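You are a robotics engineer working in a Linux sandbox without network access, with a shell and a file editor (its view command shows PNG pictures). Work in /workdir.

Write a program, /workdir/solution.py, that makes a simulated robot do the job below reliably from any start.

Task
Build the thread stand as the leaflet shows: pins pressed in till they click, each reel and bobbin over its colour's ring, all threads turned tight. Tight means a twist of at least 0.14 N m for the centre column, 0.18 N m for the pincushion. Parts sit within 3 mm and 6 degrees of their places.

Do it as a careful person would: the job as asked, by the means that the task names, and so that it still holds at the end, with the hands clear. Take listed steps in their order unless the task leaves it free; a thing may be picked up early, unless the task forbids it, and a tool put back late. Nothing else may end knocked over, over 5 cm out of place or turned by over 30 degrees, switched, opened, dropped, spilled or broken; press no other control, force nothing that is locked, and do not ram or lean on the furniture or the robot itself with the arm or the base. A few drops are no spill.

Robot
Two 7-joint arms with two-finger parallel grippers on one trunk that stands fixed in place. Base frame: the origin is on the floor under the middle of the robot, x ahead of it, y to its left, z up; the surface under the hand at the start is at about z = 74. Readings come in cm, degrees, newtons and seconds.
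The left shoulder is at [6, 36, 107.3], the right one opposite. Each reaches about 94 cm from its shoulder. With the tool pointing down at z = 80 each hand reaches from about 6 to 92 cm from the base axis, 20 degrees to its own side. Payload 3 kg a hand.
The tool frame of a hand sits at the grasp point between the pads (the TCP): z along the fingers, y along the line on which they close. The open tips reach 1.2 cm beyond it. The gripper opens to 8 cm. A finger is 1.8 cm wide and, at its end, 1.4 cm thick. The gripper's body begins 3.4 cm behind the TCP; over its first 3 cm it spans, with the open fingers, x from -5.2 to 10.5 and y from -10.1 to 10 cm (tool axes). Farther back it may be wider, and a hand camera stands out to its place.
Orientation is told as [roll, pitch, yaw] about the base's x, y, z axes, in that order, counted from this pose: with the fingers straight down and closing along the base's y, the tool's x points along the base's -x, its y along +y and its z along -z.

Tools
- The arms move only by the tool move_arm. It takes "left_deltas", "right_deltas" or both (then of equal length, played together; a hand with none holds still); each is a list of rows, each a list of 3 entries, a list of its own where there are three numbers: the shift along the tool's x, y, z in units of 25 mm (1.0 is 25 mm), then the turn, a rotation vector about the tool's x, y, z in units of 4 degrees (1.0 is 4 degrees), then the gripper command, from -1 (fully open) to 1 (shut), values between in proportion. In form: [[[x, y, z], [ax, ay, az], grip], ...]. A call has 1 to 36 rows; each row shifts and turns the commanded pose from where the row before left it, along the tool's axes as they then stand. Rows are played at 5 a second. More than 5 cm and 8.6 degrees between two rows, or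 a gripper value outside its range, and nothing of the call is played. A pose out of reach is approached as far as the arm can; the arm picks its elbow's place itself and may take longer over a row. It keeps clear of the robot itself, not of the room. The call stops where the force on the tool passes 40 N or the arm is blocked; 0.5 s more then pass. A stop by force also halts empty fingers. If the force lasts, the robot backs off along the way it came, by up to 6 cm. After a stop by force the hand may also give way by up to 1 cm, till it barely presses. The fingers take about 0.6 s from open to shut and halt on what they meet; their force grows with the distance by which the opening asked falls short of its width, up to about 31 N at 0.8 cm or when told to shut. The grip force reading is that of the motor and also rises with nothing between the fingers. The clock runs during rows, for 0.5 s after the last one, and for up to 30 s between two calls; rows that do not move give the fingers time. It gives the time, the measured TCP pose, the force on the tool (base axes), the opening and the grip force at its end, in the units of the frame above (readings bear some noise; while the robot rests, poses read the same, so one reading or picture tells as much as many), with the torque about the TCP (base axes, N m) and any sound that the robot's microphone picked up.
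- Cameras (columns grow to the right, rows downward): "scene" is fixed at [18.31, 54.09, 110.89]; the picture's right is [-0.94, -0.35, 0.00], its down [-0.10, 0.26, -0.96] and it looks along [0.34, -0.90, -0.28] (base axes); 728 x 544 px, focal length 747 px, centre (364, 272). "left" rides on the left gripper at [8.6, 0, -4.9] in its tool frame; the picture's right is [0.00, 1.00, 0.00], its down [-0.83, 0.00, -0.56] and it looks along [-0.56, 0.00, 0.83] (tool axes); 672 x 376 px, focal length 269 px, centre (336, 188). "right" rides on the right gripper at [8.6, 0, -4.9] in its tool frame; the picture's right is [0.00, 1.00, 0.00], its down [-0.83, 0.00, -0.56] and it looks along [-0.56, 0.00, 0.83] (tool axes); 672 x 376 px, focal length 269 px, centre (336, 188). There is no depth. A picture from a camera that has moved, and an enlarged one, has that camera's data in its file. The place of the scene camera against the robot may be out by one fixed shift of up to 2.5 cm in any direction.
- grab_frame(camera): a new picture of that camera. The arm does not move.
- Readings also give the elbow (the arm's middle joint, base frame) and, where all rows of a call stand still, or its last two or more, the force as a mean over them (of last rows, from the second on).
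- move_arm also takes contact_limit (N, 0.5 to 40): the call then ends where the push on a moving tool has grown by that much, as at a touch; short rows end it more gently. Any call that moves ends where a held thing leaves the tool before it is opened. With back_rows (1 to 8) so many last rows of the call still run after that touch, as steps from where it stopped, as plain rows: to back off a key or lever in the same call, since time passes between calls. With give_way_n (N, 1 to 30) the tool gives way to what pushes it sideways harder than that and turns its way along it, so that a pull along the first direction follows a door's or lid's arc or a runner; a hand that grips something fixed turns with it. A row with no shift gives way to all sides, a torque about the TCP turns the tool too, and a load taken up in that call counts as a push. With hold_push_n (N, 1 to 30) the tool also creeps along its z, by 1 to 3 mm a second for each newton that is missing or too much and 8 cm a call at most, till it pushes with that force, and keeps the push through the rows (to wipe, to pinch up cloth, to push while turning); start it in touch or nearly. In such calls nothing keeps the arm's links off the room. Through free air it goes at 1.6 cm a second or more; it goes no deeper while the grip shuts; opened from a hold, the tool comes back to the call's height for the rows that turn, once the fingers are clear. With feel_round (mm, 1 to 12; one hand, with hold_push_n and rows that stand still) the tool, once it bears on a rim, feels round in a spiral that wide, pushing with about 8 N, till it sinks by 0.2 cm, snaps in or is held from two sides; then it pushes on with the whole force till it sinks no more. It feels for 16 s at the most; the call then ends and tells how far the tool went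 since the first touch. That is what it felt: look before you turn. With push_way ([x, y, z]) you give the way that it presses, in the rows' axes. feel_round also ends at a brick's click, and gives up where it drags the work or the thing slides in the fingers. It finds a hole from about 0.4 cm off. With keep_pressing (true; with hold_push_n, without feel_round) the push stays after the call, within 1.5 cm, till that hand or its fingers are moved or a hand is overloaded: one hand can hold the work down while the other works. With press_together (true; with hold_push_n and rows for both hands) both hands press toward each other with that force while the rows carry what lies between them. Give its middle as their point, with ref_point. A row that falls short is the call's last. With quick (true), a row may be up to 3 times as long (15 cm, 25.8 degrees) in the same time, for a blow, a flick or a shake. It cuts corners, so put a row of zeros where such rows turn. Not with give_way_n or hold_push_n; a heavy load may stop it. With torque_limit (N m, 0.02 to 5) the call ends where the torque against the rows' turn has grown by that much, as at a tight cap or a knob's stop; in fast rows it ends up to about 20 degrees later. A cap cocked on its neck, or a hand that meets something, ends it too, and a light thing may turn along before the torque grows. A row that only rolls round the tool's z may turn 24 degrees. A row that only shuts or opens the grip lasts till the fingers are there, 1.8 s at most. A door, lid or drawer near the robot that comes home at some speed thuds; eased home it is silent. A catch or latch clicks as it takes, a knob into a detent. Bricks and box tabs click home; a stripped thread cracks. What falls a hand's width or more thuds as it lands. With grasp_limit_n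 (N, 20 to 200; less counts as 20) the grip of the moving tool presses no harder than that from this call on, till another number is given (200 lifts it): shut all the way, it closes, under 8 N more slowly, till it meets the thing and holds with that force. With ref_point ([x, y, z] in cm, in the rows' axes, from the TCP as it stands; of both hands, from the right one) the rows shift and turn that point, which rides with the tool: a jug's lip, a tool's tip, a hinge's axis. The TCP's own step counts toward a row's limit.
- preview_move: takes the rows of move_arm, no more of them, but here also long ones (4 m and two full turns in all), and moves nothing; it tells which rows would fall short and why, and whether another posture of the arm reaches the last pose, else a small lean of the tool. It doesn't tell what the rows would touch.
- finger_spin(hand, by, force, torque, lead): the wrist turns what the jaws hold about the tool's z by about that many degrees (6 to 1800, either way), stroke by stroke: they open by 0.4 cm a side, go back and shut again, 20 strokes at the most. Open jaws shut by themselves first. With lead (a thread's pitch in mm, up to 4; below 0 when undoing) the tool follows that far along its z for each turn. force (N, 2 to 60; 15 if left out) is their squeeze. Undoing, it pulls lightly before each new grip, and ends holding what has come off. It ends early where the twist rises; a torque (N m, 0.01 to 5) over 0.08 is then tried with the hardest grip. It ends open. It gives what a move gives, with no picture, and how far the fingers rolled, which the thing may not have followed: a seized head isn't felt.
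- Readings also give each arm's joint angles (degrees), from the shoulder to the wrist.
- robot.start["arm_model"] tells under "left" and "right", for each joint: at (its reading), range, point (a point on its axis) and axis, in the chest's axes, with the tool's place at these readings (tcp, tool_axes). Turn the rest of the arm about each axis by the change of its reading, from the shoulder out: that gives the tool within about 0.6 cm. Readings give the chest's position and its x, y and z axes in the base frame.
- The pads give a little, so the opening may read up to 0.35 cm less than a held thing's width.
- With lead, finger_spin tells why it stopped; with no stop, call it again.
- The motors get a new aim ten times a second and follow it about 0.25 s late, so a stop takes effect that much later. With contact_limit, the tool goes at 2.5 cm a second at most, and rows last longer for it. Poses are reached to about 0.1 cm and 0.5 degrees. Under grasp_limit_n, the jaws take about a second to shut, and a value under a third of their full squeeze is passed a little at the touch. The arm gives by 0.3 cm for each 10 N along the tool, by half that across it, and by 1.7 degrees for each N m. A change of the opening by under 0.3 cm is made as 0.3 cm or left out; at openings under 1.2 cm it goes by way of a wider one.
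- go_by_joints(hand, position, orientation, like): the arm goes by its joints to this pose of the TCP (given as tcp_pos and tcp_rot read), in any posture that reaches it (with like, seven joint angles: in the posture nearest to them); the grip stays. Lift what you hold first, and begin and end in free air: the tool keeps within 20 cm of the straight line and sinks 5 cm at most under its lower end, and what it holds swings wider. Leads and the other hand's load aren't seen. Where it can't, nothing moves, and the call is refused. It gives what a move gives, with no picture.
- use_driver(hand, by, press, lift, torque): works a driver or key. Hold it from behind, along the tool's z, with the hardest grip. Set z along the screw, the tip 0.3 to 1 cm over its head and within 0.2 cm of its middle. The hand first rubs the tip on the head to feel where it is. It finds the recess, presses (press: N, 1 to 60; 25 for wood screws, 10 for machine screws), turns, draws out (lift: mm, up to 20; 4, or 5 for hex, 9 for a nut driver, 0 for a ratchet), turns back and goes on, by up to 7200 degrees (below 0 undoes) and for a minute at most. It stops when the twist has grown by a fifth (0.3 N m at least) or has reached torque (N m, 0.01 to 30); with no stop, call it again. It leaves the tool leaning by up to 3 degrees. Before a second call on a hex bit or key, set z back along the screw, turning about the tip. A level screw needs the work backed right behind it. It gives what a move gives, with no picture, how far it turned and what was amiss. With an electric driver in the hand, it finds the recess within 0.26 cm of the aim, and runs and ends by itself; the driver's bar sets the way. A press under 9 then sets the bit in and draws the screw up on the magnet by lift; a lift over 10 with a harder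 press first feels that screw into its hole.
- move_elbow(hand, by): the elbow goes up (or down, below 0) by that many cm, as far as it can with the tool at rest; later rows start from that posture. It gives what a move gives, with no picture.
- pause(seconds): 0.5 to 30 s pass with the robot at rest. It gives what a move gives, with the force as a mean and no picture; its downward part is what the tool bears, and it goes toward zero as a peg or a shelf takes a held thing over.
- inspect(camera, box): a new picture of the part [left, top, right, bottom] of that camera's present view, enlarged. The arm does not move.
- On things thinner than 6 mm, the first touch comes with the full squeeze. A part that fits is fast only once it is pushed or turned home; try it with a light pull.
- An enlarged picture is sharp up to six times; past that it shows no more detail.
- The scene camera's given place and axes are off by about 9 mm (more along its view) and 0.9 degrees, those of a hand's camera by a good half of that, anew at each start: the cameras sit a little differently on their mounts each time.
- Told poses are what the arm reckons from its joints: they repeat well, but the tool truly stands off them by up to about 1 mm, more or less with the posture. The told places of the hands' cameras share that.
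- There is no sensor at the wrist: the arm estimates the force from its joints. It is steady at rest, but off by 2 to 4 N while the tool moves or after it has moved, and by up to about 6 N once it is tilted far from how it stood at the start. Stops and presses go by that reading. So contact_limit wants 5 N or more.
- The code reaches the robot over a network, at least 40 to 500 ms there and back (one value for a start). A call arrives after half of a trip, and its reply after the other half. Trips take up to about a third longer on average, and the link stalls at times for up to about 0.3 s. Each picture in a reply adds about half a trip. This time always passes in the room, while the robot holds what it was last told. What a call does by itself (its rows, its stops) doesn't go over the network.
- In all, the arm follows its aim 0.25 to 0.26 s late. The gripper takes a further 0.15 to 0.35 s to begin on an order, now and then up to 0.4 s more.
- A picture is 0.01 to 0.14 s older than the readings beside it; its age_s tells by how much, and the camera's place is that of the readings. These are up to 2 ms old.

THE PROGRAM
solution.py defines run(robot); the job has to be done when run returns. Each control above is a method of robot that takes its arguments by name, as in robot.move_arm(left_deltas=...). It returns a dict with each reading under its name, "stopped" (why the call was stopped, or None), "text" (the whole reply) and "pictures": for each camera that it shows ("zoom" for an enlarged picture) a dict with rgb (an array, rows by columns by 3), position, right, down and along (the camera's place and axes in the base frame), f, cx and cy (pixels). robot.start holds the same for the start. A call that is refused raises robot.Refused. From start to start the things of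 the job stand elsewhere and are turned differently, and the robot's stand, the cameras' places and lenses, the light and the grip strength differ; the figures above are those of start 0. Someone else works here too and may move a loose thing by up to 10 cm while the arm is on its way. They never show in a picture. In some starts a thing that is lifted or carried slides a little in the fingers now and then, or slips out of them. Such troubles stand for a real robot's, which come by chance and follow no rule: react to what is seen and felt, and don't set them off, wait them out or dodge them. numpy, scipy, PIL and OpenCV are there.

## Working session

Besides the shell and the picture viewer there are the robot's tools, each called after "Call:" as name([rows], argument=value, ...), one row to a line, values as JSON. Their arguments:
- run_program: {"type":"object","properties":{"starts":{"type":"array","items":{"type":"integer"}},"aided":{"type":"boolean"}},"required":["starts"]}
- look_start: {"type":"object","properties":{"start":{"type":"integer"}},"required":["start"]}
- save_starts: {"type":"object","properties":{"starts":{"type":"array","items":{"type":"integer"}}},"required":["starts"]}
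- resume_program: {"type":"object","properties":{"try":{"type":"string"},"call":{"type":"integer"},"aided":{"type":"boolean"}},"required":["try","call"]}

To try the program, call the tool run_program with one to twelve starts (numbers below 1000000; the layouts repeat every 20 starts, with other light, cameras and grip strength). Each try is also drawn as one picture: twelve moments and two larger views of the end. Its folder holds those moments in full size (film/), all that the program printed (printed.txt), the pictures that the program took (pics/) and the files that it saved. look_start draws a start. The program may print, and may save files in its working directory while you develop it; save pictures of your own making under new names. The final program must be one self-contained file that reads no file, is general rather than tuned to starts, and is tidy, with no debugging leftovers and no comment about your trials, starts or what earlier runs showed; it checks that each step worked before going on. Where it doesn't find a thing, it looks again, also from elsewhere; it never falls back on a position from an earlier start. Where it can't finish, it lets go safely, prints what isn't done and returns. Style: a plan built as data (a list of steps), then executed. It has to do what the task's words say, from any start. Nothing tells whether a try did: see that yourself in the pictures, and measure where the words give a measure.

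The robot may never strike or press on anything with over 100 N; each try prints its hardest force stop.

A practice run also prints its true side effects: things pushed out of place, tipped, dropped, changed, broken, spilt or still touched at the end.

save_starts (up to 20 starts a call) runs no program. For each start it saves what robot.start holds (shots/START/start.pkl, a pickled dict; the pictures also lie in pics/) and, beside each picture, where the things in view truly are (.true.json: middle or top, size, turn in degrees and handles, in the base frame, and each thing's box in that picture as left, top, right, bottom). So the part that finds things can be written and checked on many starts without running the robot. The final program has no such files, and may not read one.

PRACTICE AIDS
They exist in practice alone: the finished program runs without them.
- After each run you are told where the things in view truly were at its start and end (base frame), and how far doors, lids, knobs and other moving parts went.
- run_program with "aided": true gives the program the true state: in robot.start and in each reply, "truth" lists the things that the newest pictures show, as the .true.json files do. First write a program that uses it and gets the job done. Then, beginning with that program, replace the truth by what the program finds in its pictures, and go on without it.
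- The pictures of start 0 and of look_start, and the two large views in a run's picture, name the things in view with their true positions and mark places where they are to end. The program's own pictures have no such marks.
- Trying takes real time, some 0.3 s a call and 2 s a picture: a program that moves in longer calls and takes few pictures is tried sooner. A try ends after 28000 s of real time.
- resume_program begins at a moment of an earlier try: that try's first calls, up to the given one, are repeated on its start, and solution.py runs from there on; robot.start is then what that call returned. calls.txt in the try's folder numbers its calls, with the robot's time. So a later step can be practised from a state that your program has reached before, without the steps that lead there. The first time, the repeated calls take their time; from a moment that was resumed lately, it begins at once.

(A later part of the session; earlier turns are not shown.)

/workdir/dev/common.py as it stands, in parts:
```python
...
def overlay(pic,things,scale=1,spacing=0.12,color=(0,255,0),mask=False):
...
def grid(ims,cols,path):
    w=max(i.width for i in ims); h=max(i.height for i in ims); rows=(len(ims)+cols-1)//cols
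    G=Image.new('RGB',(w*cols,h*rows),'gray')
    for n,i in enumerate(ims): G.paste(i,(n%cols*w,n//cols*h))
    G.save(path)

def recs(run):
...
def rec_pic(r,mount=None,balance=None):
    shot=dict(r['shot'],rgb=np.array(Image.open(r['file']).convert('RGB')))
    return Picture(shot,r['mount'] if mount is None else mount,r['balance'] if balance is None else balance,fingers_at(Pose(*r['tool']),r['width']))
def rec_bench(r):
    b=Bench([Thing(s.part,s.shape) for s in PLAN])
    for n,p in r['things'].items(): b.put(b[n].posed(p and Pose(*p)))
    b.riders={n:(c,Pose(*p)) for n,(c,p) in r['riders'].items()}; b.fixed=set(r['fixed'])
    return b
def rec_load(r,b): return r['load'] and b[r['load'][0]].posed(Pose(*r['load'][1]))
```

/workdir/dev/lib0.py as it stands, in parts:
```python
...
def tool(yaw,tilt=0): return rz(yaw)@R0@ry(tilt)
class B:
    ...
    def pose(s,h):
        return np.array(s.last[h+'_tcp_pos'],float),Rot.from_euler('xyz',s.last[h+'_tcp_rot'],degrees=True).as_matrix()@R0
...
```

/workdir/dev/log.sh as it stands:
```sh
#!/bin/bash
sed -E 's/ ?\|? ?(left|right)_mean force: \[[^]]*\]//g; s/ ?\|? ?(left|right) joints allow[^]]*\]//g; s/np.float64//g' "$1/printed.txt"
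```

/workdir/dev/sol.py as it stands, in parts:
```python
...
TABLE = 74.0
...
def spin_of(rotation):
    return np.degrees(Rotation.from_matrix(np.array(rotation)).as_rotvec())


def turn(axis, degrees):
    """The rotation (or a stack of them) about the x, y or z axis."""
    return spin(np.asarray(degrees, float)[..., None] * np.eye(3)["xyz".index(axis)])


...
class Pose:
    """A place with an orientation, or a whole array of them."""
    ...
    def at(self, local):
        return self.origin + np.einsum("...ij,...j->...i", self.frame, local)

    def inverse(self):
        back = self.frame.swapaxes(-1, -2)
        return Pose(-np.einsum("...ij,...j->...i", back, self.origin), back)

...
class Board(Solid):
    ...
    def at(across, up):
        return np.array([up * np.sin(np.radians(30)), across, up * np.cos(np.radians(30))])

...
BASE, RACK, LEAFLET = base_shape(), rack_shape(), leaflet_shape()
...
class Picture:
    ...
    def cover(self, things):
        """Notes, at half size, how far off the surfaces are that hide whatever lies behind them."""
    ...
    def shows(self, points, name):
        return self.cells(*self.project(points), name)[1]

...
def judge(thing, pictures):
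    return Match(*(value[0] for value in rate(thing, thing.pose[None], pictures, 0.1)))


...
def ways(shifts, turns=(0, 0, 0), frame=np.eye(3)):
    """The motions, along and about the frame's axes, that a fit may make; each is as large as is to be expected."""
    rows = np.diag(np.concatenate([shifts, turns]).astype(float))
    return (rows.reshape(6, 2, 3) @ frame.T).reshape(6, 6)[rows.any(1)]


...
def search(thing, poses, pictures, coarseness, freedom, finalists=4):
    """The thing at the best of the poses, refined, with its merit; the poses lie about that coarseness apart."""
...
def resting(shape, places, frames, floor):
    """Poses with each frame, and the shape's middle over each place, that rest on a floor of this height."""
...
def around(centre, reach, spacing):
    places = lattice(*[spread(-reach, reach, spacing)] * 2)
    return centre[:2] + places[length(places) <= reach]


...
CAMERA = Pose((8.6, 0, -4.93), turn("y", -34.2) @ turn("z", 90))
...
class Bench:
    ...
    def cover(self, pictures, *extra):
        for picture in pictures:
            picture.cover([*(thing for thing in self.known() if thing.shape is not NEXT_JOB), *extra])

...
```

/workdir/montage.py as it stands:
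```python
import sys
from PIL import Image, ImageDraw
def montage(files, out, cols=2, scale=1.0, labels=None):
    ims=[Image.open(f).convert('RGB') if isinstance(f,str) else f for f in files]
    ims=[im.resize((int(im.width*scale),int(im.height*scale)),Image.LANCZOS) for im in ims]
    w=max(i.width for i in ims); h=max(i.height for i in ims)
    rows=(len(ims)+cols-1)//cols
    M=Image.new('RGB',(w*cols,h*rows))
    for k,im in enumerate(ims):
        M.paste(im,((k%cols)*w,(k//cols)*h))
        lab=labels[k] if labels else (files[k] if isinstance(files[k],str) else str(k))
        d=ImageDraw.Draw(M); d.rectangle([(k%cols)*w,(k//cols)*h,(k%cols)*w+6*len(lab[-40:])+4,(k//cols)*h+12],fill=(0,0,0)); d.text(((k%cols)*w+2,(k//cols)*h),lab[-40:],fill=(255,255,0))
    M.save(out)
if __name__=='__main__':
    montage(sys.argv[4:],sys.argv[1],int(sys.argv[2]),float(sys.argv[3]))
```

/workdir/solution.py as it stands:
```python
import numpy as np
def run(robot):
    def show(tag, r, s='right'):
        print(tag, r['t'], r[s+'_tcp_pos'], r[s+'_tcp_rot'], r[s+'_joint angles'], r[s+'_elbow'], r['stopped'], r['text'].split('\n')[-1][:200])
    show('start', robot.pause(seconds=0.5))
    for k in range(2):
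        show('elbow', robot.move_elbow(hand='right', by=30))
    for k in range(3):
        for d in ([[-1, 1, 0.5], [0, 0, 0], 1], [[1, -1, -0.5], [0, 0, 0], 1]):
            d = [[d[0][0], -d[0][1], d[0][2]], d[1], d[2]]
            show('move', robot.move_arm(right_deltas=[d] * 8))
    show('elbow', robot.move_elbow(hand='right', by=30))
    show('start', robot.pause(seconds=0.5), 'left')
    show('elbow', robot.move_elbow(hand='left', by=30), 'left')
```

View /workdir/pics/a.png

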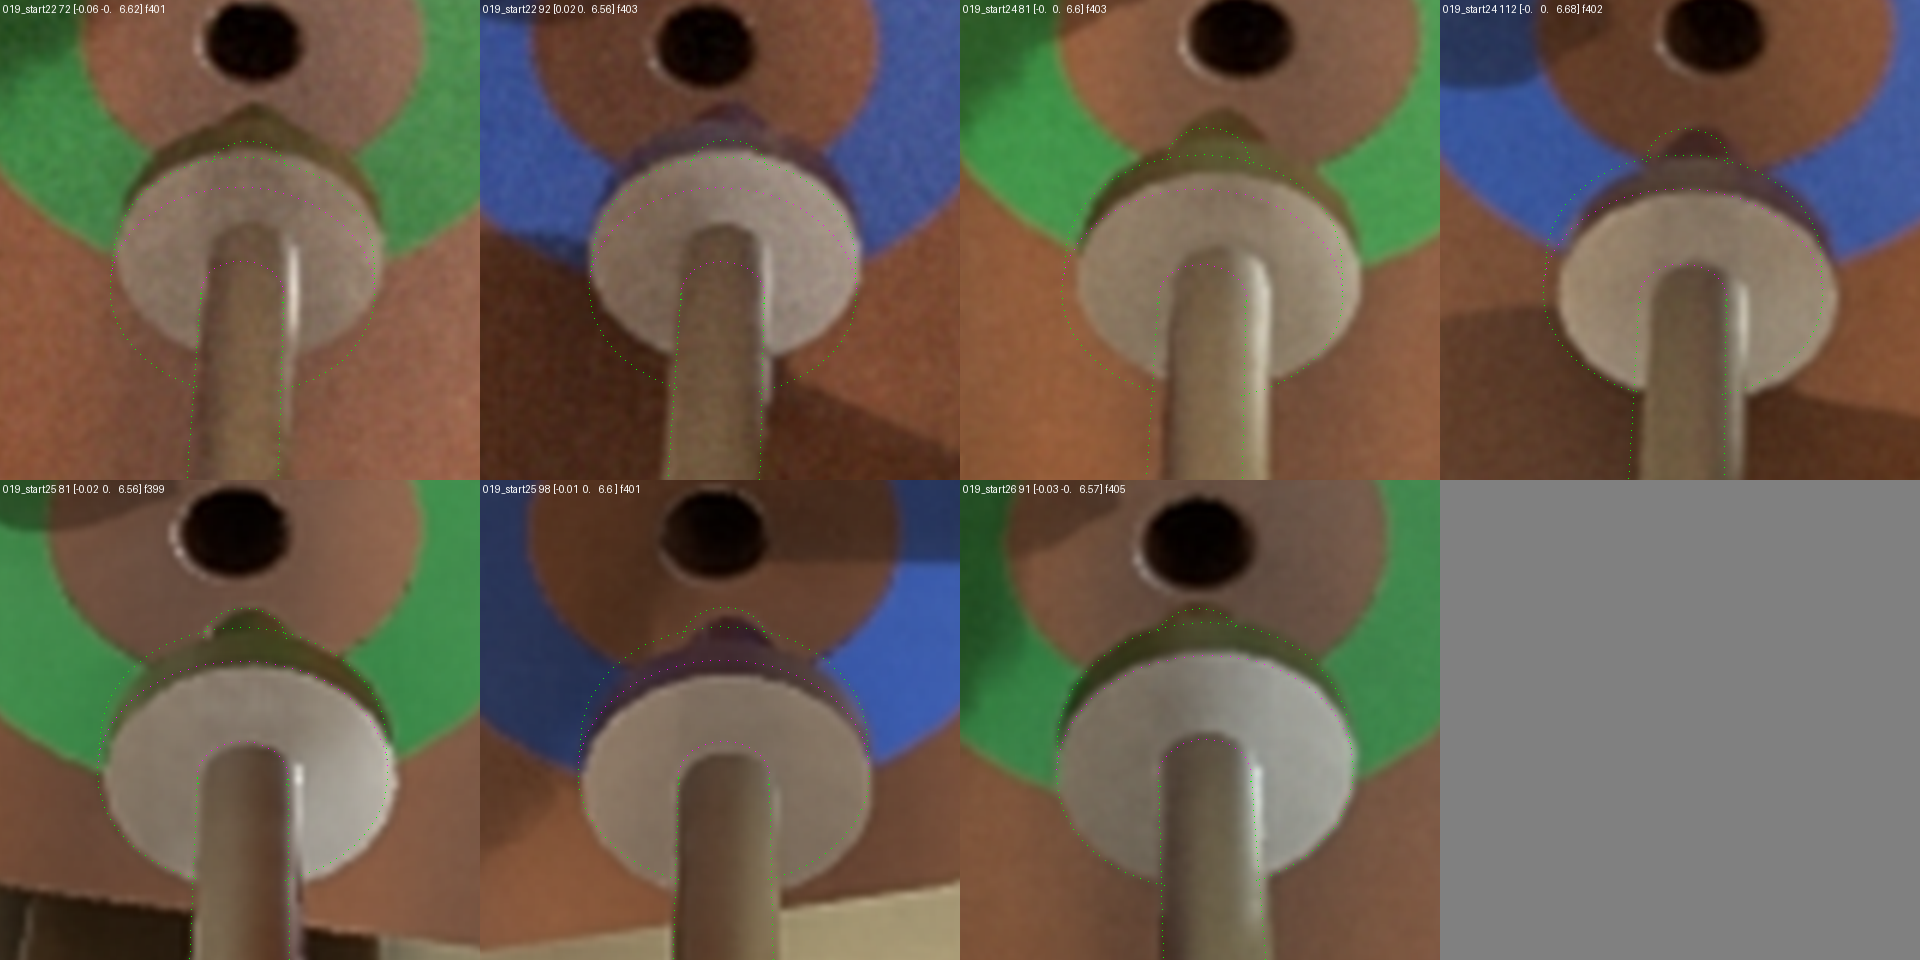

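```bash
cd /workdir && cat > dev/t34.py <<'E'
from common import *
import json
np.set_printoptions(precision=3,suppress=True)
for run in ['019_start22','019_start24','019_start25','019_start26','019_start27','019_start28']:
    R=recs(run); d=np.array([(Pose(*r['tool'])@CAMERA).origin-r['shot']['position'] for r in R.values() if r['side']=='right'])
    loc=np.array([Pose(*r['tool']).inverse().at(np.array(r['shot']['position'])) for r in R.values() if r['side']=='right'])
    print(run,d.mean(0),d.std(0),'| tool',loc.mean(0),loc.std(0), R[max(R)]['mount'])
E
python dev/t34.py; for r in 22 24 25 26; do dev/log.sh runs/019_start$r | sed -n '/=== pin for the green/,/=== green reel/p' | grep -E "  load|lower|pick pin|snap" | sed -E 's/([0-9]\.[0-9]{2})[0-9]+/\1/g' | cut -c1-130; echo; done
```

```text
019_start22 [0.053 0.027 0.146] [0.059 0.069 0.033] | tool [ 8.556 -0.002 -4.774] [0.032 0.081 0.021] [ 0.452  0.151 -1.342 -0.167 -0.264 -0.018]
019_start24 [ 0.1   -0.001 -0.019] [0.013 0.016 0.015] | tool [ 8.653  0.039 -4.944] [0.05  0.058 0.021] [ 0.247 -0.567 -0.469  0.231  0.426 -0.51 ]
019_start25 [ 0.041 -0.077 -0.017] [0.019 0.016 0.017] | tool [ 8.606  0.052 -4.938] [0.063 0.038 0.024] [ 0.087 -0.078  0.021 -0.146  0.261 -0.278]
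019_start26 [ 0.05  -0.077 -0.009] [0.019 0.017 0.016] | tool [ 8.621  0.06  -4.931] [0.058 0.04  0.02 ] [-0.573  0.429  0.129  0.065  0.019 -0.168]
019_start27 [-0.047 -0.044 -0.001] [0.015 0.019 0.017] | tool [ 8.554  0.011 -4.936] [0.022 0.045 0.02 ] [-0.081 -0.003 -0.266  0.374 -0.42   0.204]
019_start28 [ 0.021  0.071 -0.005] [0.017 0.02  0.016] | tool [ 8.64  -0.041 -4.927] [0.036 0.038 0.021] [ 0.214  0.525 -1.156  0.377  0.144  0.282]
   pick pin for the green ring held [-0.06 -0.00 6.62] ax[0.01 -0.00 -1.00] (10s)
   load [0.03 0.06 6.62] 0.53 [-1.12 -0.03  7.75] [ 0.09  0.   -1.  ] 0.49
   lower True above 0.37 lead 1.00 gap 0.00 foot [-0.04 -0.02] load [0.03 0.06 6.62] (4s)
   78 t350 r move_a8 {'hold_push_n': 20} [41.42 -26.53 81.80] [0.1 0.5 106.1] F[-3 2 19] w0.48 J[-3 6 16 161 -9 13 -84] heard: sna
   pick pin for the blue ring held [0.02 0.00 6.56] ax[-0.00 -0.00 -1.00] (13s)
   load [-0.1   0.01  6.56] 0.57 [-0.33 -0.01  6.9 ] [ 0.12  0.01 -0.99] 0.63
   lower False above 0.95 lead 1.00 gap 0.00 foot [0.04 0.02] load [-0.10 0.01 6.56] 
   load [-0.08  0.03  6.56] 0.53 [-0.7   0.01  7.3 ] [ 0.17  0.01 -0.99] 0.64
   lower False above 0.94 lead 1.00 gap 0.00 foot [-0.07 -0.08] load [-0.08 0.03 6.56] (3s)
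   lower True above 0.40 lead 1.00 gap 0.00 foot [0.17 -0.06] load [-0.08 0.03 6.56] (4s)
  107 t407 r move_a8 {'hold_push_n': 20} [48.58 -25.77 81.72] [-0.4 -0.2 95.7] F[-6 1 21] w0.48 J[15 13 -1 149 2 18 -83] heard: sn
   pick pin for the yellow ring held [-0.02 -0.00 6.58] ax[-0.00 0.00 -1.00] (10s)
   load [0.02 0.04 6.58] 0.63 [-0.38  0.02  6.85] [ 0.15  0.01 -0.99] 0.61
   lower True above 0.45 lead 1.00 gap 0.00 foot [0.04 -0.03] load [0.02 0.04 6.58] (4s)
  124 t445 r move_a8 {'hold_push_n': 20} [47.27 -13.34 81.77] [0.2 -0.1 106.5] F[-4 -0 19] w0.48 J[29 16 -0 142 1 21 -78] heard: s
   pick pin for the red ring held [0.06 -0.00 6.65] ax[-0.00 0.00 -1.00] (9s)

   pick pin for the green ring held [-0.00 0.00 6.60] ax[-0.00 -0.00 -1.00] (8s)
   load [ 0.17 -0.04  6.6 ] 0.70 [-0.98  0.    7.39] [ 0.31 -0.   -0.95] 0.67
   lower True above 0.48 lead 1.00 gap 0.00 foot [-0.01 -0.03] load [0.17 -0.04 6.60] (4s)
   86 t427 r move_a8 {'hold_push_n': 20} [58.27 -27.79 81.42] [-0.1 -0.2 88.5] F[-3 0 16] w0.49 J[4 23 4 131 -3 26 -77] heard: sna
   pick pin for the blue ring held [-0.06 0.00 6.58] ax[0.00 0.00 -1.00] (11s)
   pick pin for the blue ring held [-0.00 0.00 6.68] ax[-0.00 0.00 -1.00] (7s)
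   load [ 0.01 -0.06  6.68] 0.68 [-0.97 -0.11  7.45] [ 0.22  0.01 -0.98] 0.70
   lower False above 1.11 lead 1.00 gap 0.00 foot [0.07 -0.00] load [0.01 -0.06 6.68] (3s)
   load [ 0.02 -0.06  6.68] 0.63 [-1.22 -0.12  7.67] [ 0.26  0.01 -0.97] 0.71
   lower False above 0.69 lead 1.00 gap 0.00 foot [-0.01 -0.03] load [0.02 -0.06 6.68] 
   lower False above 1.11 lead 1.00 gap 0.00 foot [-0.18 0.03] load [0.02 -0.06 6.68] 
   lower False above 1.13 lead 1.00 gap 0.00 foot [-0.04 0.22] load [0.02 -0.06 6.68] 
   lower False above 1.14 lead 1.00 gap 0.00 foot [0.27 0.10] load [0.02 -0.06 6.68] (3s)
   lower False above 1.11 lead 1.00 gap 0.00 foot [-0.11 -0.18] load [0.02 -0.06 6.68] (3s)
   lower True above 0.60 lead 1.00 gap 0.00 foot [0.12 0.01] load [0.02 -0.06 6.68] (3s)
  151 t559 r move_a8 {'hold_push_n': 20} [65.48 -28.01 81.97] [0.1 -0.2 78.8] F[-3 -1 19] w0.49 J[6 31 2 116 -1 33 -70] heard: sna
   pick pin for the yellow ring held [0.05 0.00 6.65] ax[-0.00 -0.00 -1.00] (11s)
   load [ 0.06 -0.02  6.65] 0.71 [-0.91 -0.04  7.28] [ 0.29  0.01 -0.96] 0.66
   lower True above 0.48 lead 1.00 gap 0.00 foot [0.04 -0.04] load [0.06 -0.02 6.65] (4s)
  168 t600 r move_a8 {'hold_push_n': 20} [65.74 -15.65 81.53] [-0.3 -0.5 100.0] F[-6 -0 15] w0.49 J[14 35 5 109 -4 36 -79] heard: 
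   pick pin for the red ring held [-0.10 -0.00 6.64] ax[0.01 -0.00 -1.00] (12s)
   load [-0.32 -0.06  6.64] 0.62 [-1.16 -0.07  7.2 ] [ 0.32  0.01 -0.95] 0.72
   lower False above 0.96 lead 1.00 gap 0.00 foot [-0.02 -0.01] load [-0.32 -0.06 6.64] (4s)
   load [-0.35 -0.07  6.64] 0.57 [-0.71 -0.05  6.86] [ 0.27  0.   -0.96] 0.65
   lower False above 0.95 lead 1.00 gap 0.00 foot [-0.14 0.03] load [-0.35 -0.07 6.64] (3s)
   lower False above 0.97 lead 1.00 gap 0.00 foot [0.11 -0.02] load [-0.35 -0.07 6.64] 
   lower False above 0.97 lead 1.00 gap 0.00 foot [0.03 0.09] load [-0.35 -0.07 6.64] (3s)
   lower True above 0.45 lead 1.00 gap 0.00 foot [0.27 -0.03] load [-0.35 -0.07 6.64] (4s)
  208 t680 r move_a8 {'hold_push_n': 20} [58.55 -15.46 81.53] [0.1 0.1 78.7] F[-4 1 17] w0.49 J[18 27 3 124 -3 30 -55] heard: snap

   pick pin for the green ring held [-0.02 0.00 6.56] ax[0.01 -0.00 -1.00] (7s)
   load [ 0.04 -0.01  6.56] 0.72 [-0.84 -0.04  7.35] [ 0.17  0.   -0.99] 0.70
   lower True above 0.61 lead 1.00 gap 0.00 foot [0.01 0.02] load [0.04 -0.01 6.56] (3s)
   87 t375 r move_a8 {'hold_push_n': 20} [60.46 -18.36 81.74] [0.1 0.5 102.2] F[-5 -3 19] w0.50 J[-3 30 20 121 -19 32 -71] heard: 
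   pick pin for the blue ring held [-0.01 0.00 6.60] ax[0.00 0.01 -1.00] (10s)
   load [-0.04 -0.05  6.6 ] 0.69 [-0.72 -0.07  6.88] [ 0.27  0.01 -0.96] 0.67
   lower True above 0.44 lead 1.00 gap 0.00 foot [0.00 -0.04] load [-0.04 -0.05 6.60] (4s)
  103 t411 r move_a8 {'hold_push_n': 20} [53.31 -18.67 81.73] [0.4 0.0 81.2] F[-6 -0 18] w0.50 J[16 20 4 136 -3 24 -59] heard: sna
   pick pin for the yellow ring held [-0.04 0.00 6.57] ax[0.00 0.01 -1.00] (10s)
   load [ 0.01 -0.03  6.57] 0.74 [ 0.08 -0.03  6.48] [ 0.  0. -1.] 0.75
   lower True above 0.45 lead 1.00 gap 0.00 foot [0.06 -0.01] load [0.01 -0.03 6.57] (4s)
  123 t458 r move_a8 {'hold_push_n': 20} [53.73 -31.03 81.72] [0.5 0.2 101.7] F[-5 0 20] w0.50 J[10 18 -4 140 3 23 -98] heard: sna
   pick pin for the red ring held [0.06 0.00 6.55] ax[-0.01 -0.00 -1.00] (14s)
   load [-0.19  0.01  6.55] 0.59 [-0.84 -0.    7.27] [ 0.2   0.   -0.98] 0.71
   load [-0.83  0.05  7.27] 0.72 [-0.43  0.03  6.93] [ 0.13  0.   -0.99] 0.70
   lower True above 0.16 lead 1.00 gap 0.00 foot [0.03 -0.01] load [-0.83 0.05 7.27] (5s)

   pick pin for the green ring held [-0.03 -0.00 6.57] ax[-0.00 -0.00 -1.00] (10s)
   load [-0.14 -0.01  6.57] 0.60 [-1.   -0.01  7.55] [ 0.21  0.   -0.98] 0.76
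   load [-0.96  0.02  7.55] 0.67 [-1.06  0.12  7.47] [ 0.32 -0.03 -0.95] 0.72
   lower True above 0.01 lead 1.00 gap 0.00 foot [0.00 -0.01] load [-0.96 0.02 7.55] 
```

```bash
cd /workdir && ls runs/019_start24/pics | head -8; cat > dev/t35.py <<'E'
from common import *
np.set_printoptions(precision=2,suppress=True)
for run in sys.argv[1:]:
    R=recs(run); out=[]
    rel=np.array([spin_of(Pose(*r['tool']).frame.T@np.column_stack([r['shot'][k] for k in ('right','down','along')])@CAMERA.frame.T) for r in R.values() if r['side']=='right'])
    print(run,'cam rot',rel.mean(0),rel.std(0))
    for n,r in R.items():
        if r['load'] and r['load'][0] in r['truth']:
            t=r['truth'][r['load'][0]]; b=rec_bench(r); ld=rec_load(r,b); tool=Pose(*r['tool'])
            d=tool.inverse().at(np.array(t['centre']))-ld.centre
            out.append(f"{n}:{ld.name[:9]} {d} t{t['tilt']:.0f}")
    print('  '+'\n  '.join(out))
E
python dev/t35.py 019_start24 019_start27; dev/log.sh runs/019_start24 | grep -E "!!|left the tool|heard: [^s]" | cut -c1-200
```

```text
000_left.json
000_left.png
000_right.json
000_right.png
000_scene.json
000_scene.png
006_right.json
006_right.png
019_start24 cam rot [-0.02 -0.07  0.05] [0.06 0.04 0.03]
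  52:centre co [-0.14  0.04  0.25] t1
  66:centre co [ 0.02 -0.05 -0.01] t1
  219:green ree [ 0.04 -0.01  0.01] t0
  233:blue reel [ 0.03 -0.01  0.  ] t0
  247:yellow re [-0.02 -0.08 -0.05] t0
  260:red reel [ 0.07 -0.01 -0.01] t1
  272:green bob [-0.01  0.    0.13] t1
  287:blue bobb [-0.02 -0.01 -0.07] t0
  300:yellow bo [ 0.08 -0.07 -0.03] t0
  315:red bobbi [-0.05 -0.02 -0.03] t0
  332:thimble [ 0.02 -0.01 -0.  ] t0
  349:button di [-0.02 -0.02 -0.01] t1
019_start27 cam rot [-0.01  0.02 -0.01] [0.04 0.03 0.03]
  42:centre co [-0.06 -0.02  0.06] t1
  56:centre co [0.13 0.1  2.12] t0
  71:centre co [-0.1  -0.01  0.07] t0
  90:centre co [0.06 0.05 0.  ] t0
  111:centre co [-0.07  0.    0.12] t0
!! not in the expected place: blue reel
   99 t458 r move_a21  [64.44 -1.43 85.50] [0.1 0.2 79.8] F[0 1 -2] w0.00 J[28 38 3 96 -3 46 -48] stopped in row 4 (right hand): the held thing left the tool; the commanded pose is now the measured on
!! the pin for the blue ring slipped out of the fingers
```

```bash
cd /workdir && cat > dev/t36.py <<'E'
from common import *
np.set_printoptions(precision=2,suppress=True)
R=recs('019_start28'); ims=[]
for n in (30,32,34,62,64,66):
    r=R[n]; p=rec_pic(r); b=rec_bench(r); b.cover([p]); base=b['base']
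    poses = resting(BASE, around(base.centre, 3.5, 0.4), base.pose.frame @ turn("z", [-4, 0, 4]), TABLE)
    seen, score = search(base, poses, [p], 0.5, ways((0.5, 0.5, 0.5), (0, 0, 5)), finalists=1)
    print(n,p.shows(base.skin,'base').mean(),score,np.array(judge(seen,[p])),seen.pose.origin)
    ims.append(overlay(p,[seen]))
grid(ims,3,'/workdir/pics/a.png')
E
python dev/t36.py
```

```text
30 0.9475308641975309 0.3841183020448398 [0.49 0.7  1.  ] [ 65.71 -25.37  74.26]
32 0.9799382716049383 0.9700219093356282 [0.97 1.   1.  ] [ 65.1  -24.07  75.08]
34 0.9753086419753086 0.2826087173623949 [0.35 0.74 1.  ] [ 65.48 -24.75  74.17]
62 0.9506172839506173 0.3772615956460897 [0.48 0.7  1.  ] [ 65.73 -25.36  74.25]
64 0.9845679012345679 0.9682360212318599 [0.97 1.   1.  ] [ 65.09 -24.09  75.09]
66 0.9753086419753086 0.315704917479754 [0.38 0.76 1.  ] [ 65.47 -24.75  74.19]
```

```bash
cd /workdir && cat build.sh && wc -l src/*.py && cat src/00* src/10_shapes.py
```

```text
#!/bin/bash
# ./build.sh [dev|final]
cd /workdir
python - <<'PY'
import glob, ast
s = "\n\n\n".join(open(f).read().strip("\n") for f in sorted(glob.glob("src/[0-9]*.py"))) + "\n"
ast.parse(s); open("dev/sol.py", "w").write(s)
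PY
[ "$1" = dev ] && cat dev/sol.py dev/tail.py > solution.py
[ "$1" = final ] && cp dev/sol.py solution.py
exit 0
  359 src/10_shapes.py
  267 src/20_vision.py
  273 src/30_arm.py
  191 src/40_bench.py
  168 src/50_planner.py
  452 src/60_job.py
 1710 total
"""Builds the thread stand: column, pins, reels, bobbins, thimble, dish and pincushion.

Lengths are in cm and angles in degrees. Every part is found by fitting its known shape to the
pictures of a hand camera, which is first calibrated on the rings of the stand's base. Grips and
paths are planned against what was found. PLAN, near the end, lists the leaflet's steps.
"""
from collections import namedtuple
from dataclasses import dataclass, replace
from itertools import chain, product

import cv2
import numpy as np
from scipy.ndimage import map_coordinates
from scipy.optimize import least_squares
from scipy.spatial import Delaunay, cKDTree
from scipy.spatial.transform import Rotation

TABLE = 74.0
UP = np.array([0.0, 0.0, 1.0])
LEVEL = np.array([1.0, 1.0, 0.0])


class Trouble(Exception):
    """Something did not work out as planned; it may be worth another try."""


class Slipped(Trouble):
    """A part is no longer between the fingers; it is given as it was last held."""

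    def __init__(self, part):
        super().__init__(f"the {part.name} slipped out of the fingers")
        self.part = part


# ---------------------------------------------------------------- geometry

def length(vector):
    return np.linalg.norm(vector, axis=-1)


def unit(vector):
    return vector / (length(vector)[..., None] + 1e-12)


def dot(first, second):
    return (first * second).sum(-1)


def spin(rotation_vector):
    return Rotation.from_rotvec(np.radians(rotation_vector)).as_matrix()


def spin_of(rotation):
    return np.degrees(Rotation.from_matrix(np.array(rotation)).as_rotvec())


def turn(axis, degrees):
    """The rotation (or a stack of them) about the x, y or z axis."""
    return spin(np.asarray(degrees, float)[..., None] * np.eye(3)["xyz".index(axis)])


def angle_between(first, second):
    return np.degrees(np.arccos(np.clip(dot(unit(first), unit(second)), -1, 1)))


def angle_about(axis, first, second):
    return np.degrees(np.arctan2(dot(axis, np.cross(first, second)), dot(first, second)))


def bearing(vector):
    return np.degrees(np.arctan2(vector[..., 1], vector[..., 0]))


def wrapped(degrees, middle=0):
    return (degrees - middle + 180) % 360 - 180 + middle


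def ramp(value, low, high):
    return np.clip((value - low) / (high - low), 0, 1)


def spread(low, high, spacing):
    return np.linspace(low, high, int(np.ceil((high - low) / spacing)) + 1)


def lattice(*axes):
    return np.stack(np.meshgrid(*axes, indexing="ij"), -1).reshape(-1, len(axes))


def circle(radius, height, count):
    angles = (np.arange(count) + 0.5) * 2 * np.pi / count
    return np.stack([radius * np.cos(angles), radius * np.sin(angles), np.full(count, float(height))], 1)


def box_skin(box, spacing):
    """Points on the sides and the top of a box, given as its ranges in x, y and z."""
    points = lattice(*(spread(low, high, spacing) for low, high in box))
    low, high = np.array(box).T
    return points[np.isclose(points, high).any(1) | np.isclose(points[:, :2], low[:2]).any(1)]


class Pose:
    """A place with an orientation, or a whole array of them."""

    def __init__(self, origin=(0, 0, 0), frame=np.eye(3)):
        origin, frame = np.asarray(origin, float), np.asarray(frame, float)
        count = np.broadcast_shapes(origin.shape[:-1], frame.shape[:-2])
        self.origin, self.frame = np.broadcast_to(origin, count + (3,)), np.broadcast_to(frame, count + (3, 3))
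        self.axis, self.height = self.frame[..., 2], self.origin[..., 2]

    def __len__(self):
        return len(self.origin)

    def __getitem__(self, index):
        return Pose(self.origin[index], self.frame[index])

    def __matmul__(self, other):
        return Pose(self.at(other.origin), self.frame @ other.frame)

    def at(self, local):
        return self.origin + np.einsum("...ij,...j->...i", self.frame, local)

    def inverse(self):
        back = self.frame.swapaxes(-1, -2)
        return Pose(-np.einsum("...ij,...j->...i", back, self.origin), back)

    def shifted(self, by):
        return Pose(self.origin + by, self.frame)

    def raised(self, by):
        return self.shifted(np.asarray(by)[..., None] * UP)

    def turned(self, rotation, about):
        return Pose(about, rotation) @ self.shifted(-about)


def joined(poses):
    poses = list(poses)
    return Pose(np.concatenate([pose.origin.reshape(-1, 3) for pose in poses]),
                np.concatenate([pose.frame.reshape(-1, 3, 3) for pose in poses]))


# ---------------------------------------------------------------- shapes

# What a camera sees of a shape: points on its edges, and spots on faces of a known colour.
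Marks = namedtuple("Marks", "points tangents weights spots colours")


class Solid:
    """A shape that is known by points on its surface, about that spacing apart."""

    def __init__(self, skin, spacing):
        self.skin, self.spacing = skin, spacing
        self.middle = (skin.min(0) + skin.max(0)) / 2
        self.size = length(skin - self.middle).max()


class Turned(Solid):
    """A solid of revolution about z, standing on z = 0.

    The outline runs up the outside as (radius, height, whether the face that follows has the colour).
    """

    def __init__(self, colour, outline, reversible=False):
        self.colour, self.reversible = colour, reversible
        self.corners, self.painted = np.array(outline, float)[:, :2], np.array(outline)[:, 2] > 0
        self.radius, self.height = self.corners.max(0)
        sides = np.roll(self.corners, -1, 0) - self.corners
        self.normals = unit(sides[:, ::-1] * [1, -1])
        section = np.zeros((int(self.height * 50) + 4, int(self.radius * 50) + 4), np.uint8)
        cv2.fillPoly(section, [np.round(self.corners * 50 + [0, 1]).astype(np.int32)], 1)
        self.section, self.known = cv2.erode(section, np.ones((3, 3), np.uint8)), {}
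        skin = np.vstack([circle(r, z, 4 * int(r * 3) + 4) for start, side in zip(self.corners, sides)
                          for r, z in start + np.outer(spread(0, length(side), 0.5), unit(side))])
        super().__init__(skin[np.unique(np.round(skin / 0.25), axis=0, return_index=True)[1]], 0.55)
        self.middle = self.height / 2 * UP

    def hides(self, points, eye):
        """Whether the solid itself stands between its points and the eye."""
        rays = points[:, None] + unit(eye - points)[:, None] * np.arange(0.08, 2 * self.size, 0.06)[:, None]
        rows = np.clip(np.round(rays[..., 2] * 50 + 1), 0, len(self.section) - 1)
        columns = np.clip(np.round(length(rays[..., :2]) * 50), 0, self.section.shape[1] - 1)
        return self.section[rows.astype(int), columns.astype(int)].any(1)

    def facing(self, face, points, eye):
        return dot(self.normals[face, 0] * unit(points * LEVEL) + self.normals[face, 1] * UP, unit(eye - points))

    def edges(self, eye, spacing):
        """Rims and side lines as seen from an eye in the x-z plane, each as points, tangents and weights."""
        for face, (start, end) in enumerate(zip(self.corners, np.roll(self.corners, -1, 0))):
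            if start[0] > 0:
                rim = circle(*start, int(2 * np.pi * start[0] / spacing) + 6)
                before, after = self.facing(face - 1, rim, eye) > 0, self.facing(face, rim, eye) > 0
                crease = 0.4 * (self.normals[face - 1] @ self.normals[face] < 0.75)
                inner = 1.0 if self.painted[face - 1] != self.painted[face] else crease
                yield rim, unit(np.cross(UP, rim)), np.where(before != after, 1.0, (before & after) * inner)
            outward, upward = self.normals[face]
            grazing = (start[0] * outward - upward * (eye[2] - start[1])) / (outward * eye[0] + 1e-9)
            count = int(length(end - start) / spacing + 0.5)
            if abs(grazing) < 1 and start[0] + end[0] > 0 and count:
                stations = start + np.outer((np.arange(count) + 0.5) / count, end - start)
                for sign in (1, -1):
                    plane = np.array([[grazing, sign * np.sqrt(1 - grazing ** 2), 0], UP])
                    yield stations @ plane, np.tile(unit((end - start) @ plane), (count, 1)), np.ones(count)

    def spots(self, eye):
        """A dozen points, spread evenly over what the eye sees of the coloured faces."""
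        places, areas = [np.zeros((0, 3))], [np.zeros(0)]
        for face in np.flatnonzero(self.painted):
            start, end = self.corners[face], self.corners[(face + 1) % len(self.corners)]
            count = int(length(end - start) / 0.6) + 1
            for station in start + np.outer((np.arange(count) + 0.5) / count, end - start):
                places.append(circle(*station, 23))
                cosine = self.facing(face, places[-1], eye)
                areas.append(station[0] * length(end - start) / count * cosine * (cosine > 0.3))
        places = np.vstack(places)
        total = np.cumsum(np.concatenate(areas) * ~self.hides(places, eye))
        return places[np.searchsorted(total, (np.arange(12) + 0.5) / 12 * total[-1])] if total.any() else places[:0]

    def marks_from(self, eye, spacing):
        points, tangents, weights = map(np.concatenate, zip(*self.edges(eye, spacing)))
        keep = np.flatnonzero(weights)
        keep, spots = keep[~self.hides(points[keep], eye)], self.spots(eye)
        return Marks(points[keep], tangents[keep], weights[keep], spots, np.full(len(spots), self.colour, object))

    def marks(self, pose, eye, spacing):
        """The marks that the eye sees at this pose, in the pose's own axes."""
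        eye = pose.inverse().at(eye)
        back = turn("z", -bearing(eye))
        marks = self.marks_from(back @ eye, spacing)
        return marks._replace(points=marks.points @ back, tangents=marks.tangents @ back, spots=marks.spots @ back)

    def grouped_marks(self, poses, eye):
        """For many poses: (indices, frames, marks) for each group that is seen from about the same side."""
        eyes = poses.inverse().at(eye) - self.middle
        frames = poses.frame @ turn("z", bearing(eyes))
        codes = (np.minimum(angle_between(eyes, UP), 179) // 7.5
                 + 100 * np.round(2 * np.log2(np.maximum(length(eyes), 2 * self.size)))).astype(int)
        for code in np.unique(codes):
            if code not in self.known:
                offset = turn("y", (code % 100 + 0.5) * 7.5) @ UP * 2 ** (code // 100 / 2)
                self.known[code] = self.marks_from(self.middle + offset, max(0.2, 0.18 * np.sqrt(self.radius * self.size)))
            members = np.flatnonzero(codes == code)
            yield members, frames[members], self.known[code]


class Board(Solid):
    """A shape that is found by the flat pattern on its face."""

    def __init__(self, strokes, spots, skin, spacing):
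        super().__init__(skin, spacing)
        points = np.vstack([stroke[1:-1] for stroke in strokes])
        tangents = np.vstack([unit(stroke[2:] - stroke[:-2]) for stroke in strokes])
        places, colours = zip(*spots)
        self.pattern = Marks(points, tangents, np.ones(len(points)), np.array(places, float), np.array(colours, object))

    def marks(self, pose, eye, spacing):
        return self.pattern

    def grouped_marks(self, poses, eye):
        yield np.arange(len(poses)), poses.frame, self.pattern


def line(start, end, spacing):
    return np.linspace(start, end, int(length(np.subtract(end, start)) / spacing) + 3)


def loop(centre, radius, count):
    return (np.array(centre) + circle(radius, 0, count))[np.arange(-1, count + 1) % count]


def reel_shape(colour):
    return Turned(colour, [(0.43, 0, 0), (0.87, 0, 1), (1.36, 0, 0), (1.6, 0, 0), (1.6, 0.3, 0), (1.54, 0.3, 1),
                           (1.54, 3.9, 0), (1.6, 3.9, 0), (1.6, 4.2, 0), (1.36, 4.2, 1), (0.87, 4.2, 0), (0.43, 4.2, 0)],
                  reversible=True)


def bobbin_shape(colour):
    return Turned(colour, [(0.41, 0, 0), (0.57, 0, 1), (0.9, 0, 0), (1.05, 0, 0), (1.05, 0.08, 0), (0.98, 0.08, 1),
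                           (0.98, 1.1, 0), (1.05, 1.1, 0), (1.05, 1.18, 0), (0.9, 1.18, 1), (0.57, 1.18, 0), (0.41, 1.18, 0)],
                  reversible=True)


COLUMN = Turned("wood", [(0, 1, 0), (0.45, 1, 0), (0.45, 0, 1), (1.6, 0, 1), (1.6, 0.8, 1), (1.2, 1.5, 1), (1.2, 7, 1),
                         (1.6, 7.7, 1), (1.6, 8.5, 1), (0.4, 8.5, 0), (0.4, 10.05, 0), (0.3, 10.2, 0), (0, 10.2, 0)])
PIN = Turned(None, [(0, 0, 0), (0.2, 0, 0), (0.25, 0.06, 0), (0.25, 1, 0), (0.8, 1, 0), (0.8, 1.3, 0),
                    (0.25, 1.3, 0), (0.25, 7.2, 0), (0.08, 7.6, 0), (0, 7.6, 0)])
THIMBLE = Turned("brass", [(0, 2, 0), (0.6, 1.8, 0), (0.76, 0, 1), (0.9, 0, 1), (0.9, 0.2, 1), (0.73, 1.85, 1),
                           (0.5, 2.2, 1), (0, 2.2, 0)])
DISH = Turned("walnut", [(0.46, 0, 1), (4.4, 0, 1), (4.8, 0.45, 1), (4.8, 1.8, 1), (4.4, 1.8, 1), (4.4, 0.8, 1),
                         (4.0, 0.5, 1), (0.46, 0.5, 0)])
CUSHION = Turned("pink", [(0, 1, 0), (0.45, 1, 0), (0.45, 0, 0), (1.4, 0, 0), (1.4, 1.6, 0), (2.1, 2, 0), (2.1, 3.1, 0),
                          (1.9, 3.1, 1), (2.05, 3.7, 1), (1.8, 4.4, 1), (1.15, 4.9, 1), (0, 5, 0)])
STUD = Turned(None, [(0, 0, 0), (0.4, 0, 0), (0.4, 1.25, 0), (0.3, 1.4, 0), (0, 1.4, 0)])
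PEG = Turned("wood", [(0, 0, 1), (0.58, 0, 1), (0.58, 1.1, 1), (0.4, 1.5, 1), (0, 1.5, 0)])

# Places on the base and on the pin rack, in their own frames, whose origins lie on the table.
DECK = 2.2
RINGS = {"green": (6.2, -3.6), "blue": (6.2, 3.6), "yellow": (-6.2, 3.6), "red": (-6.2, -3.6)}
CENTRE, PEG_PLACE = (0, 0), (0, -4.7)
RACK_TOP = 1.6
RACK_HOLES = [(0, y) for y in (-7.5, -2.5, 2.5, 7.5)]
PIN_FOOT = 1.0


def base_shape():
    strokes = [loop((*place, DECK), radius, count) for place in RINGS.values() for radius, count in ((2.15, 41), (1.19, 23))]
    spots = [(spot + (*place, 0), colour) for colour, place in RINGS.items() for spot in circle(1.7, DECK, 4)]
    skin = box_skin(((-9.5, 9.5), (-6.6, 6.6), (0, DECK)), 0.8)
    return Board(strokes, spots, skin[length(np.maximum(np.abs(skin[:, :2]) - [7.3, 4.4], 0)) < 2.5], 0.8)


def rack_shape():
    strokes = [loop((*hole, RACK_TOP + 0.3), 0.8, 11) for hole in RACK_HOLES]
    strokes += [line((x, -9.4, RACK_TOP), (x, 9.4, RACK_TOP), 0.8) for x in (-1.5, 1.5)]
    strokes += [line((-1.4, y, RACK_TOP), (1.4, y, RACK_TOP), 0.4) for y in (-9.5, 9.5)]
    spots = [((x, y, RACK_TOP), "wood") for x in (-0.9, 0.9) for y in (-9, -5, 0, 5, 9)]
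    return Board(strokes, spots, box_skin(((-1.5, 1.5), (-9.5, 9.5), (0, RACK_TOP)), 0.8), 0.8)


def leaflet_shape():
    """The leaning leaflet; its origin is under the middle of its lower edge, and x points behind it."""
    def at(across, up):
        return np.array([up * np.sin(np.radians(30)), across, up * np.cos(np.radians(30))])

    strokes = [line(at(-20.5, up), at(20.5, up), 1.2) for up in (0.8, 1.6, 10.3, 19)]
    strokes += [line(at(across, 1.6), at(across, 20), 0.8) for across in (-21, -20, 0, 20, 21)]
    strokes += [line(at(across, 2.5), at(across, 8.2), 0.5) for across in (-14.8, -5)]
    spots = [(at(across, up), "paper") for across in (-18, -2, 2, 18) for up in (2.5, 7)]
    spots += [(at(across, 5.3), "walnut") for across in (-14, -13, -7, -6)]
    return Board(strokes, spots, np.array([at(*place) for place in lattice(spread(-21, 21, 1), spread(0, 30.5, 1))]), 1)


BASE, RACK, LEAFLET = base_shape(), rack_shape(), leaflet_shape()

# The next job on the bench begins beyond the rack's left end: flat things first, then tall ones.
NEXT_JOB = Solid(np.vstack([box_skin(((-18, 6), (17.5, 28), (0, 2.6)), 1.5), box_skin(((-18, 8), (28, 45), (0, 16)), 1.5),
                            box_skin(((24, 40), (18, 45), (0, 27)), 1.5)]), 1.5)


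@dataclass(frozen=True, eq=False)
class Thing:
    """A shape at a pose; the pose is None while the thing's whereabouts are unknown."""
    name: str
    shape: Solid
    pose: Pose = None

    @property
    def centre(self):
        return self.pose.at(self.shape.middle)

    @property
    def skin(self):
        return self.pose.at(self.shape.skin)

    def posed(self, pose):
        return replace(self, pose=pose)

cat: 'src/00*': No such file or directory
```

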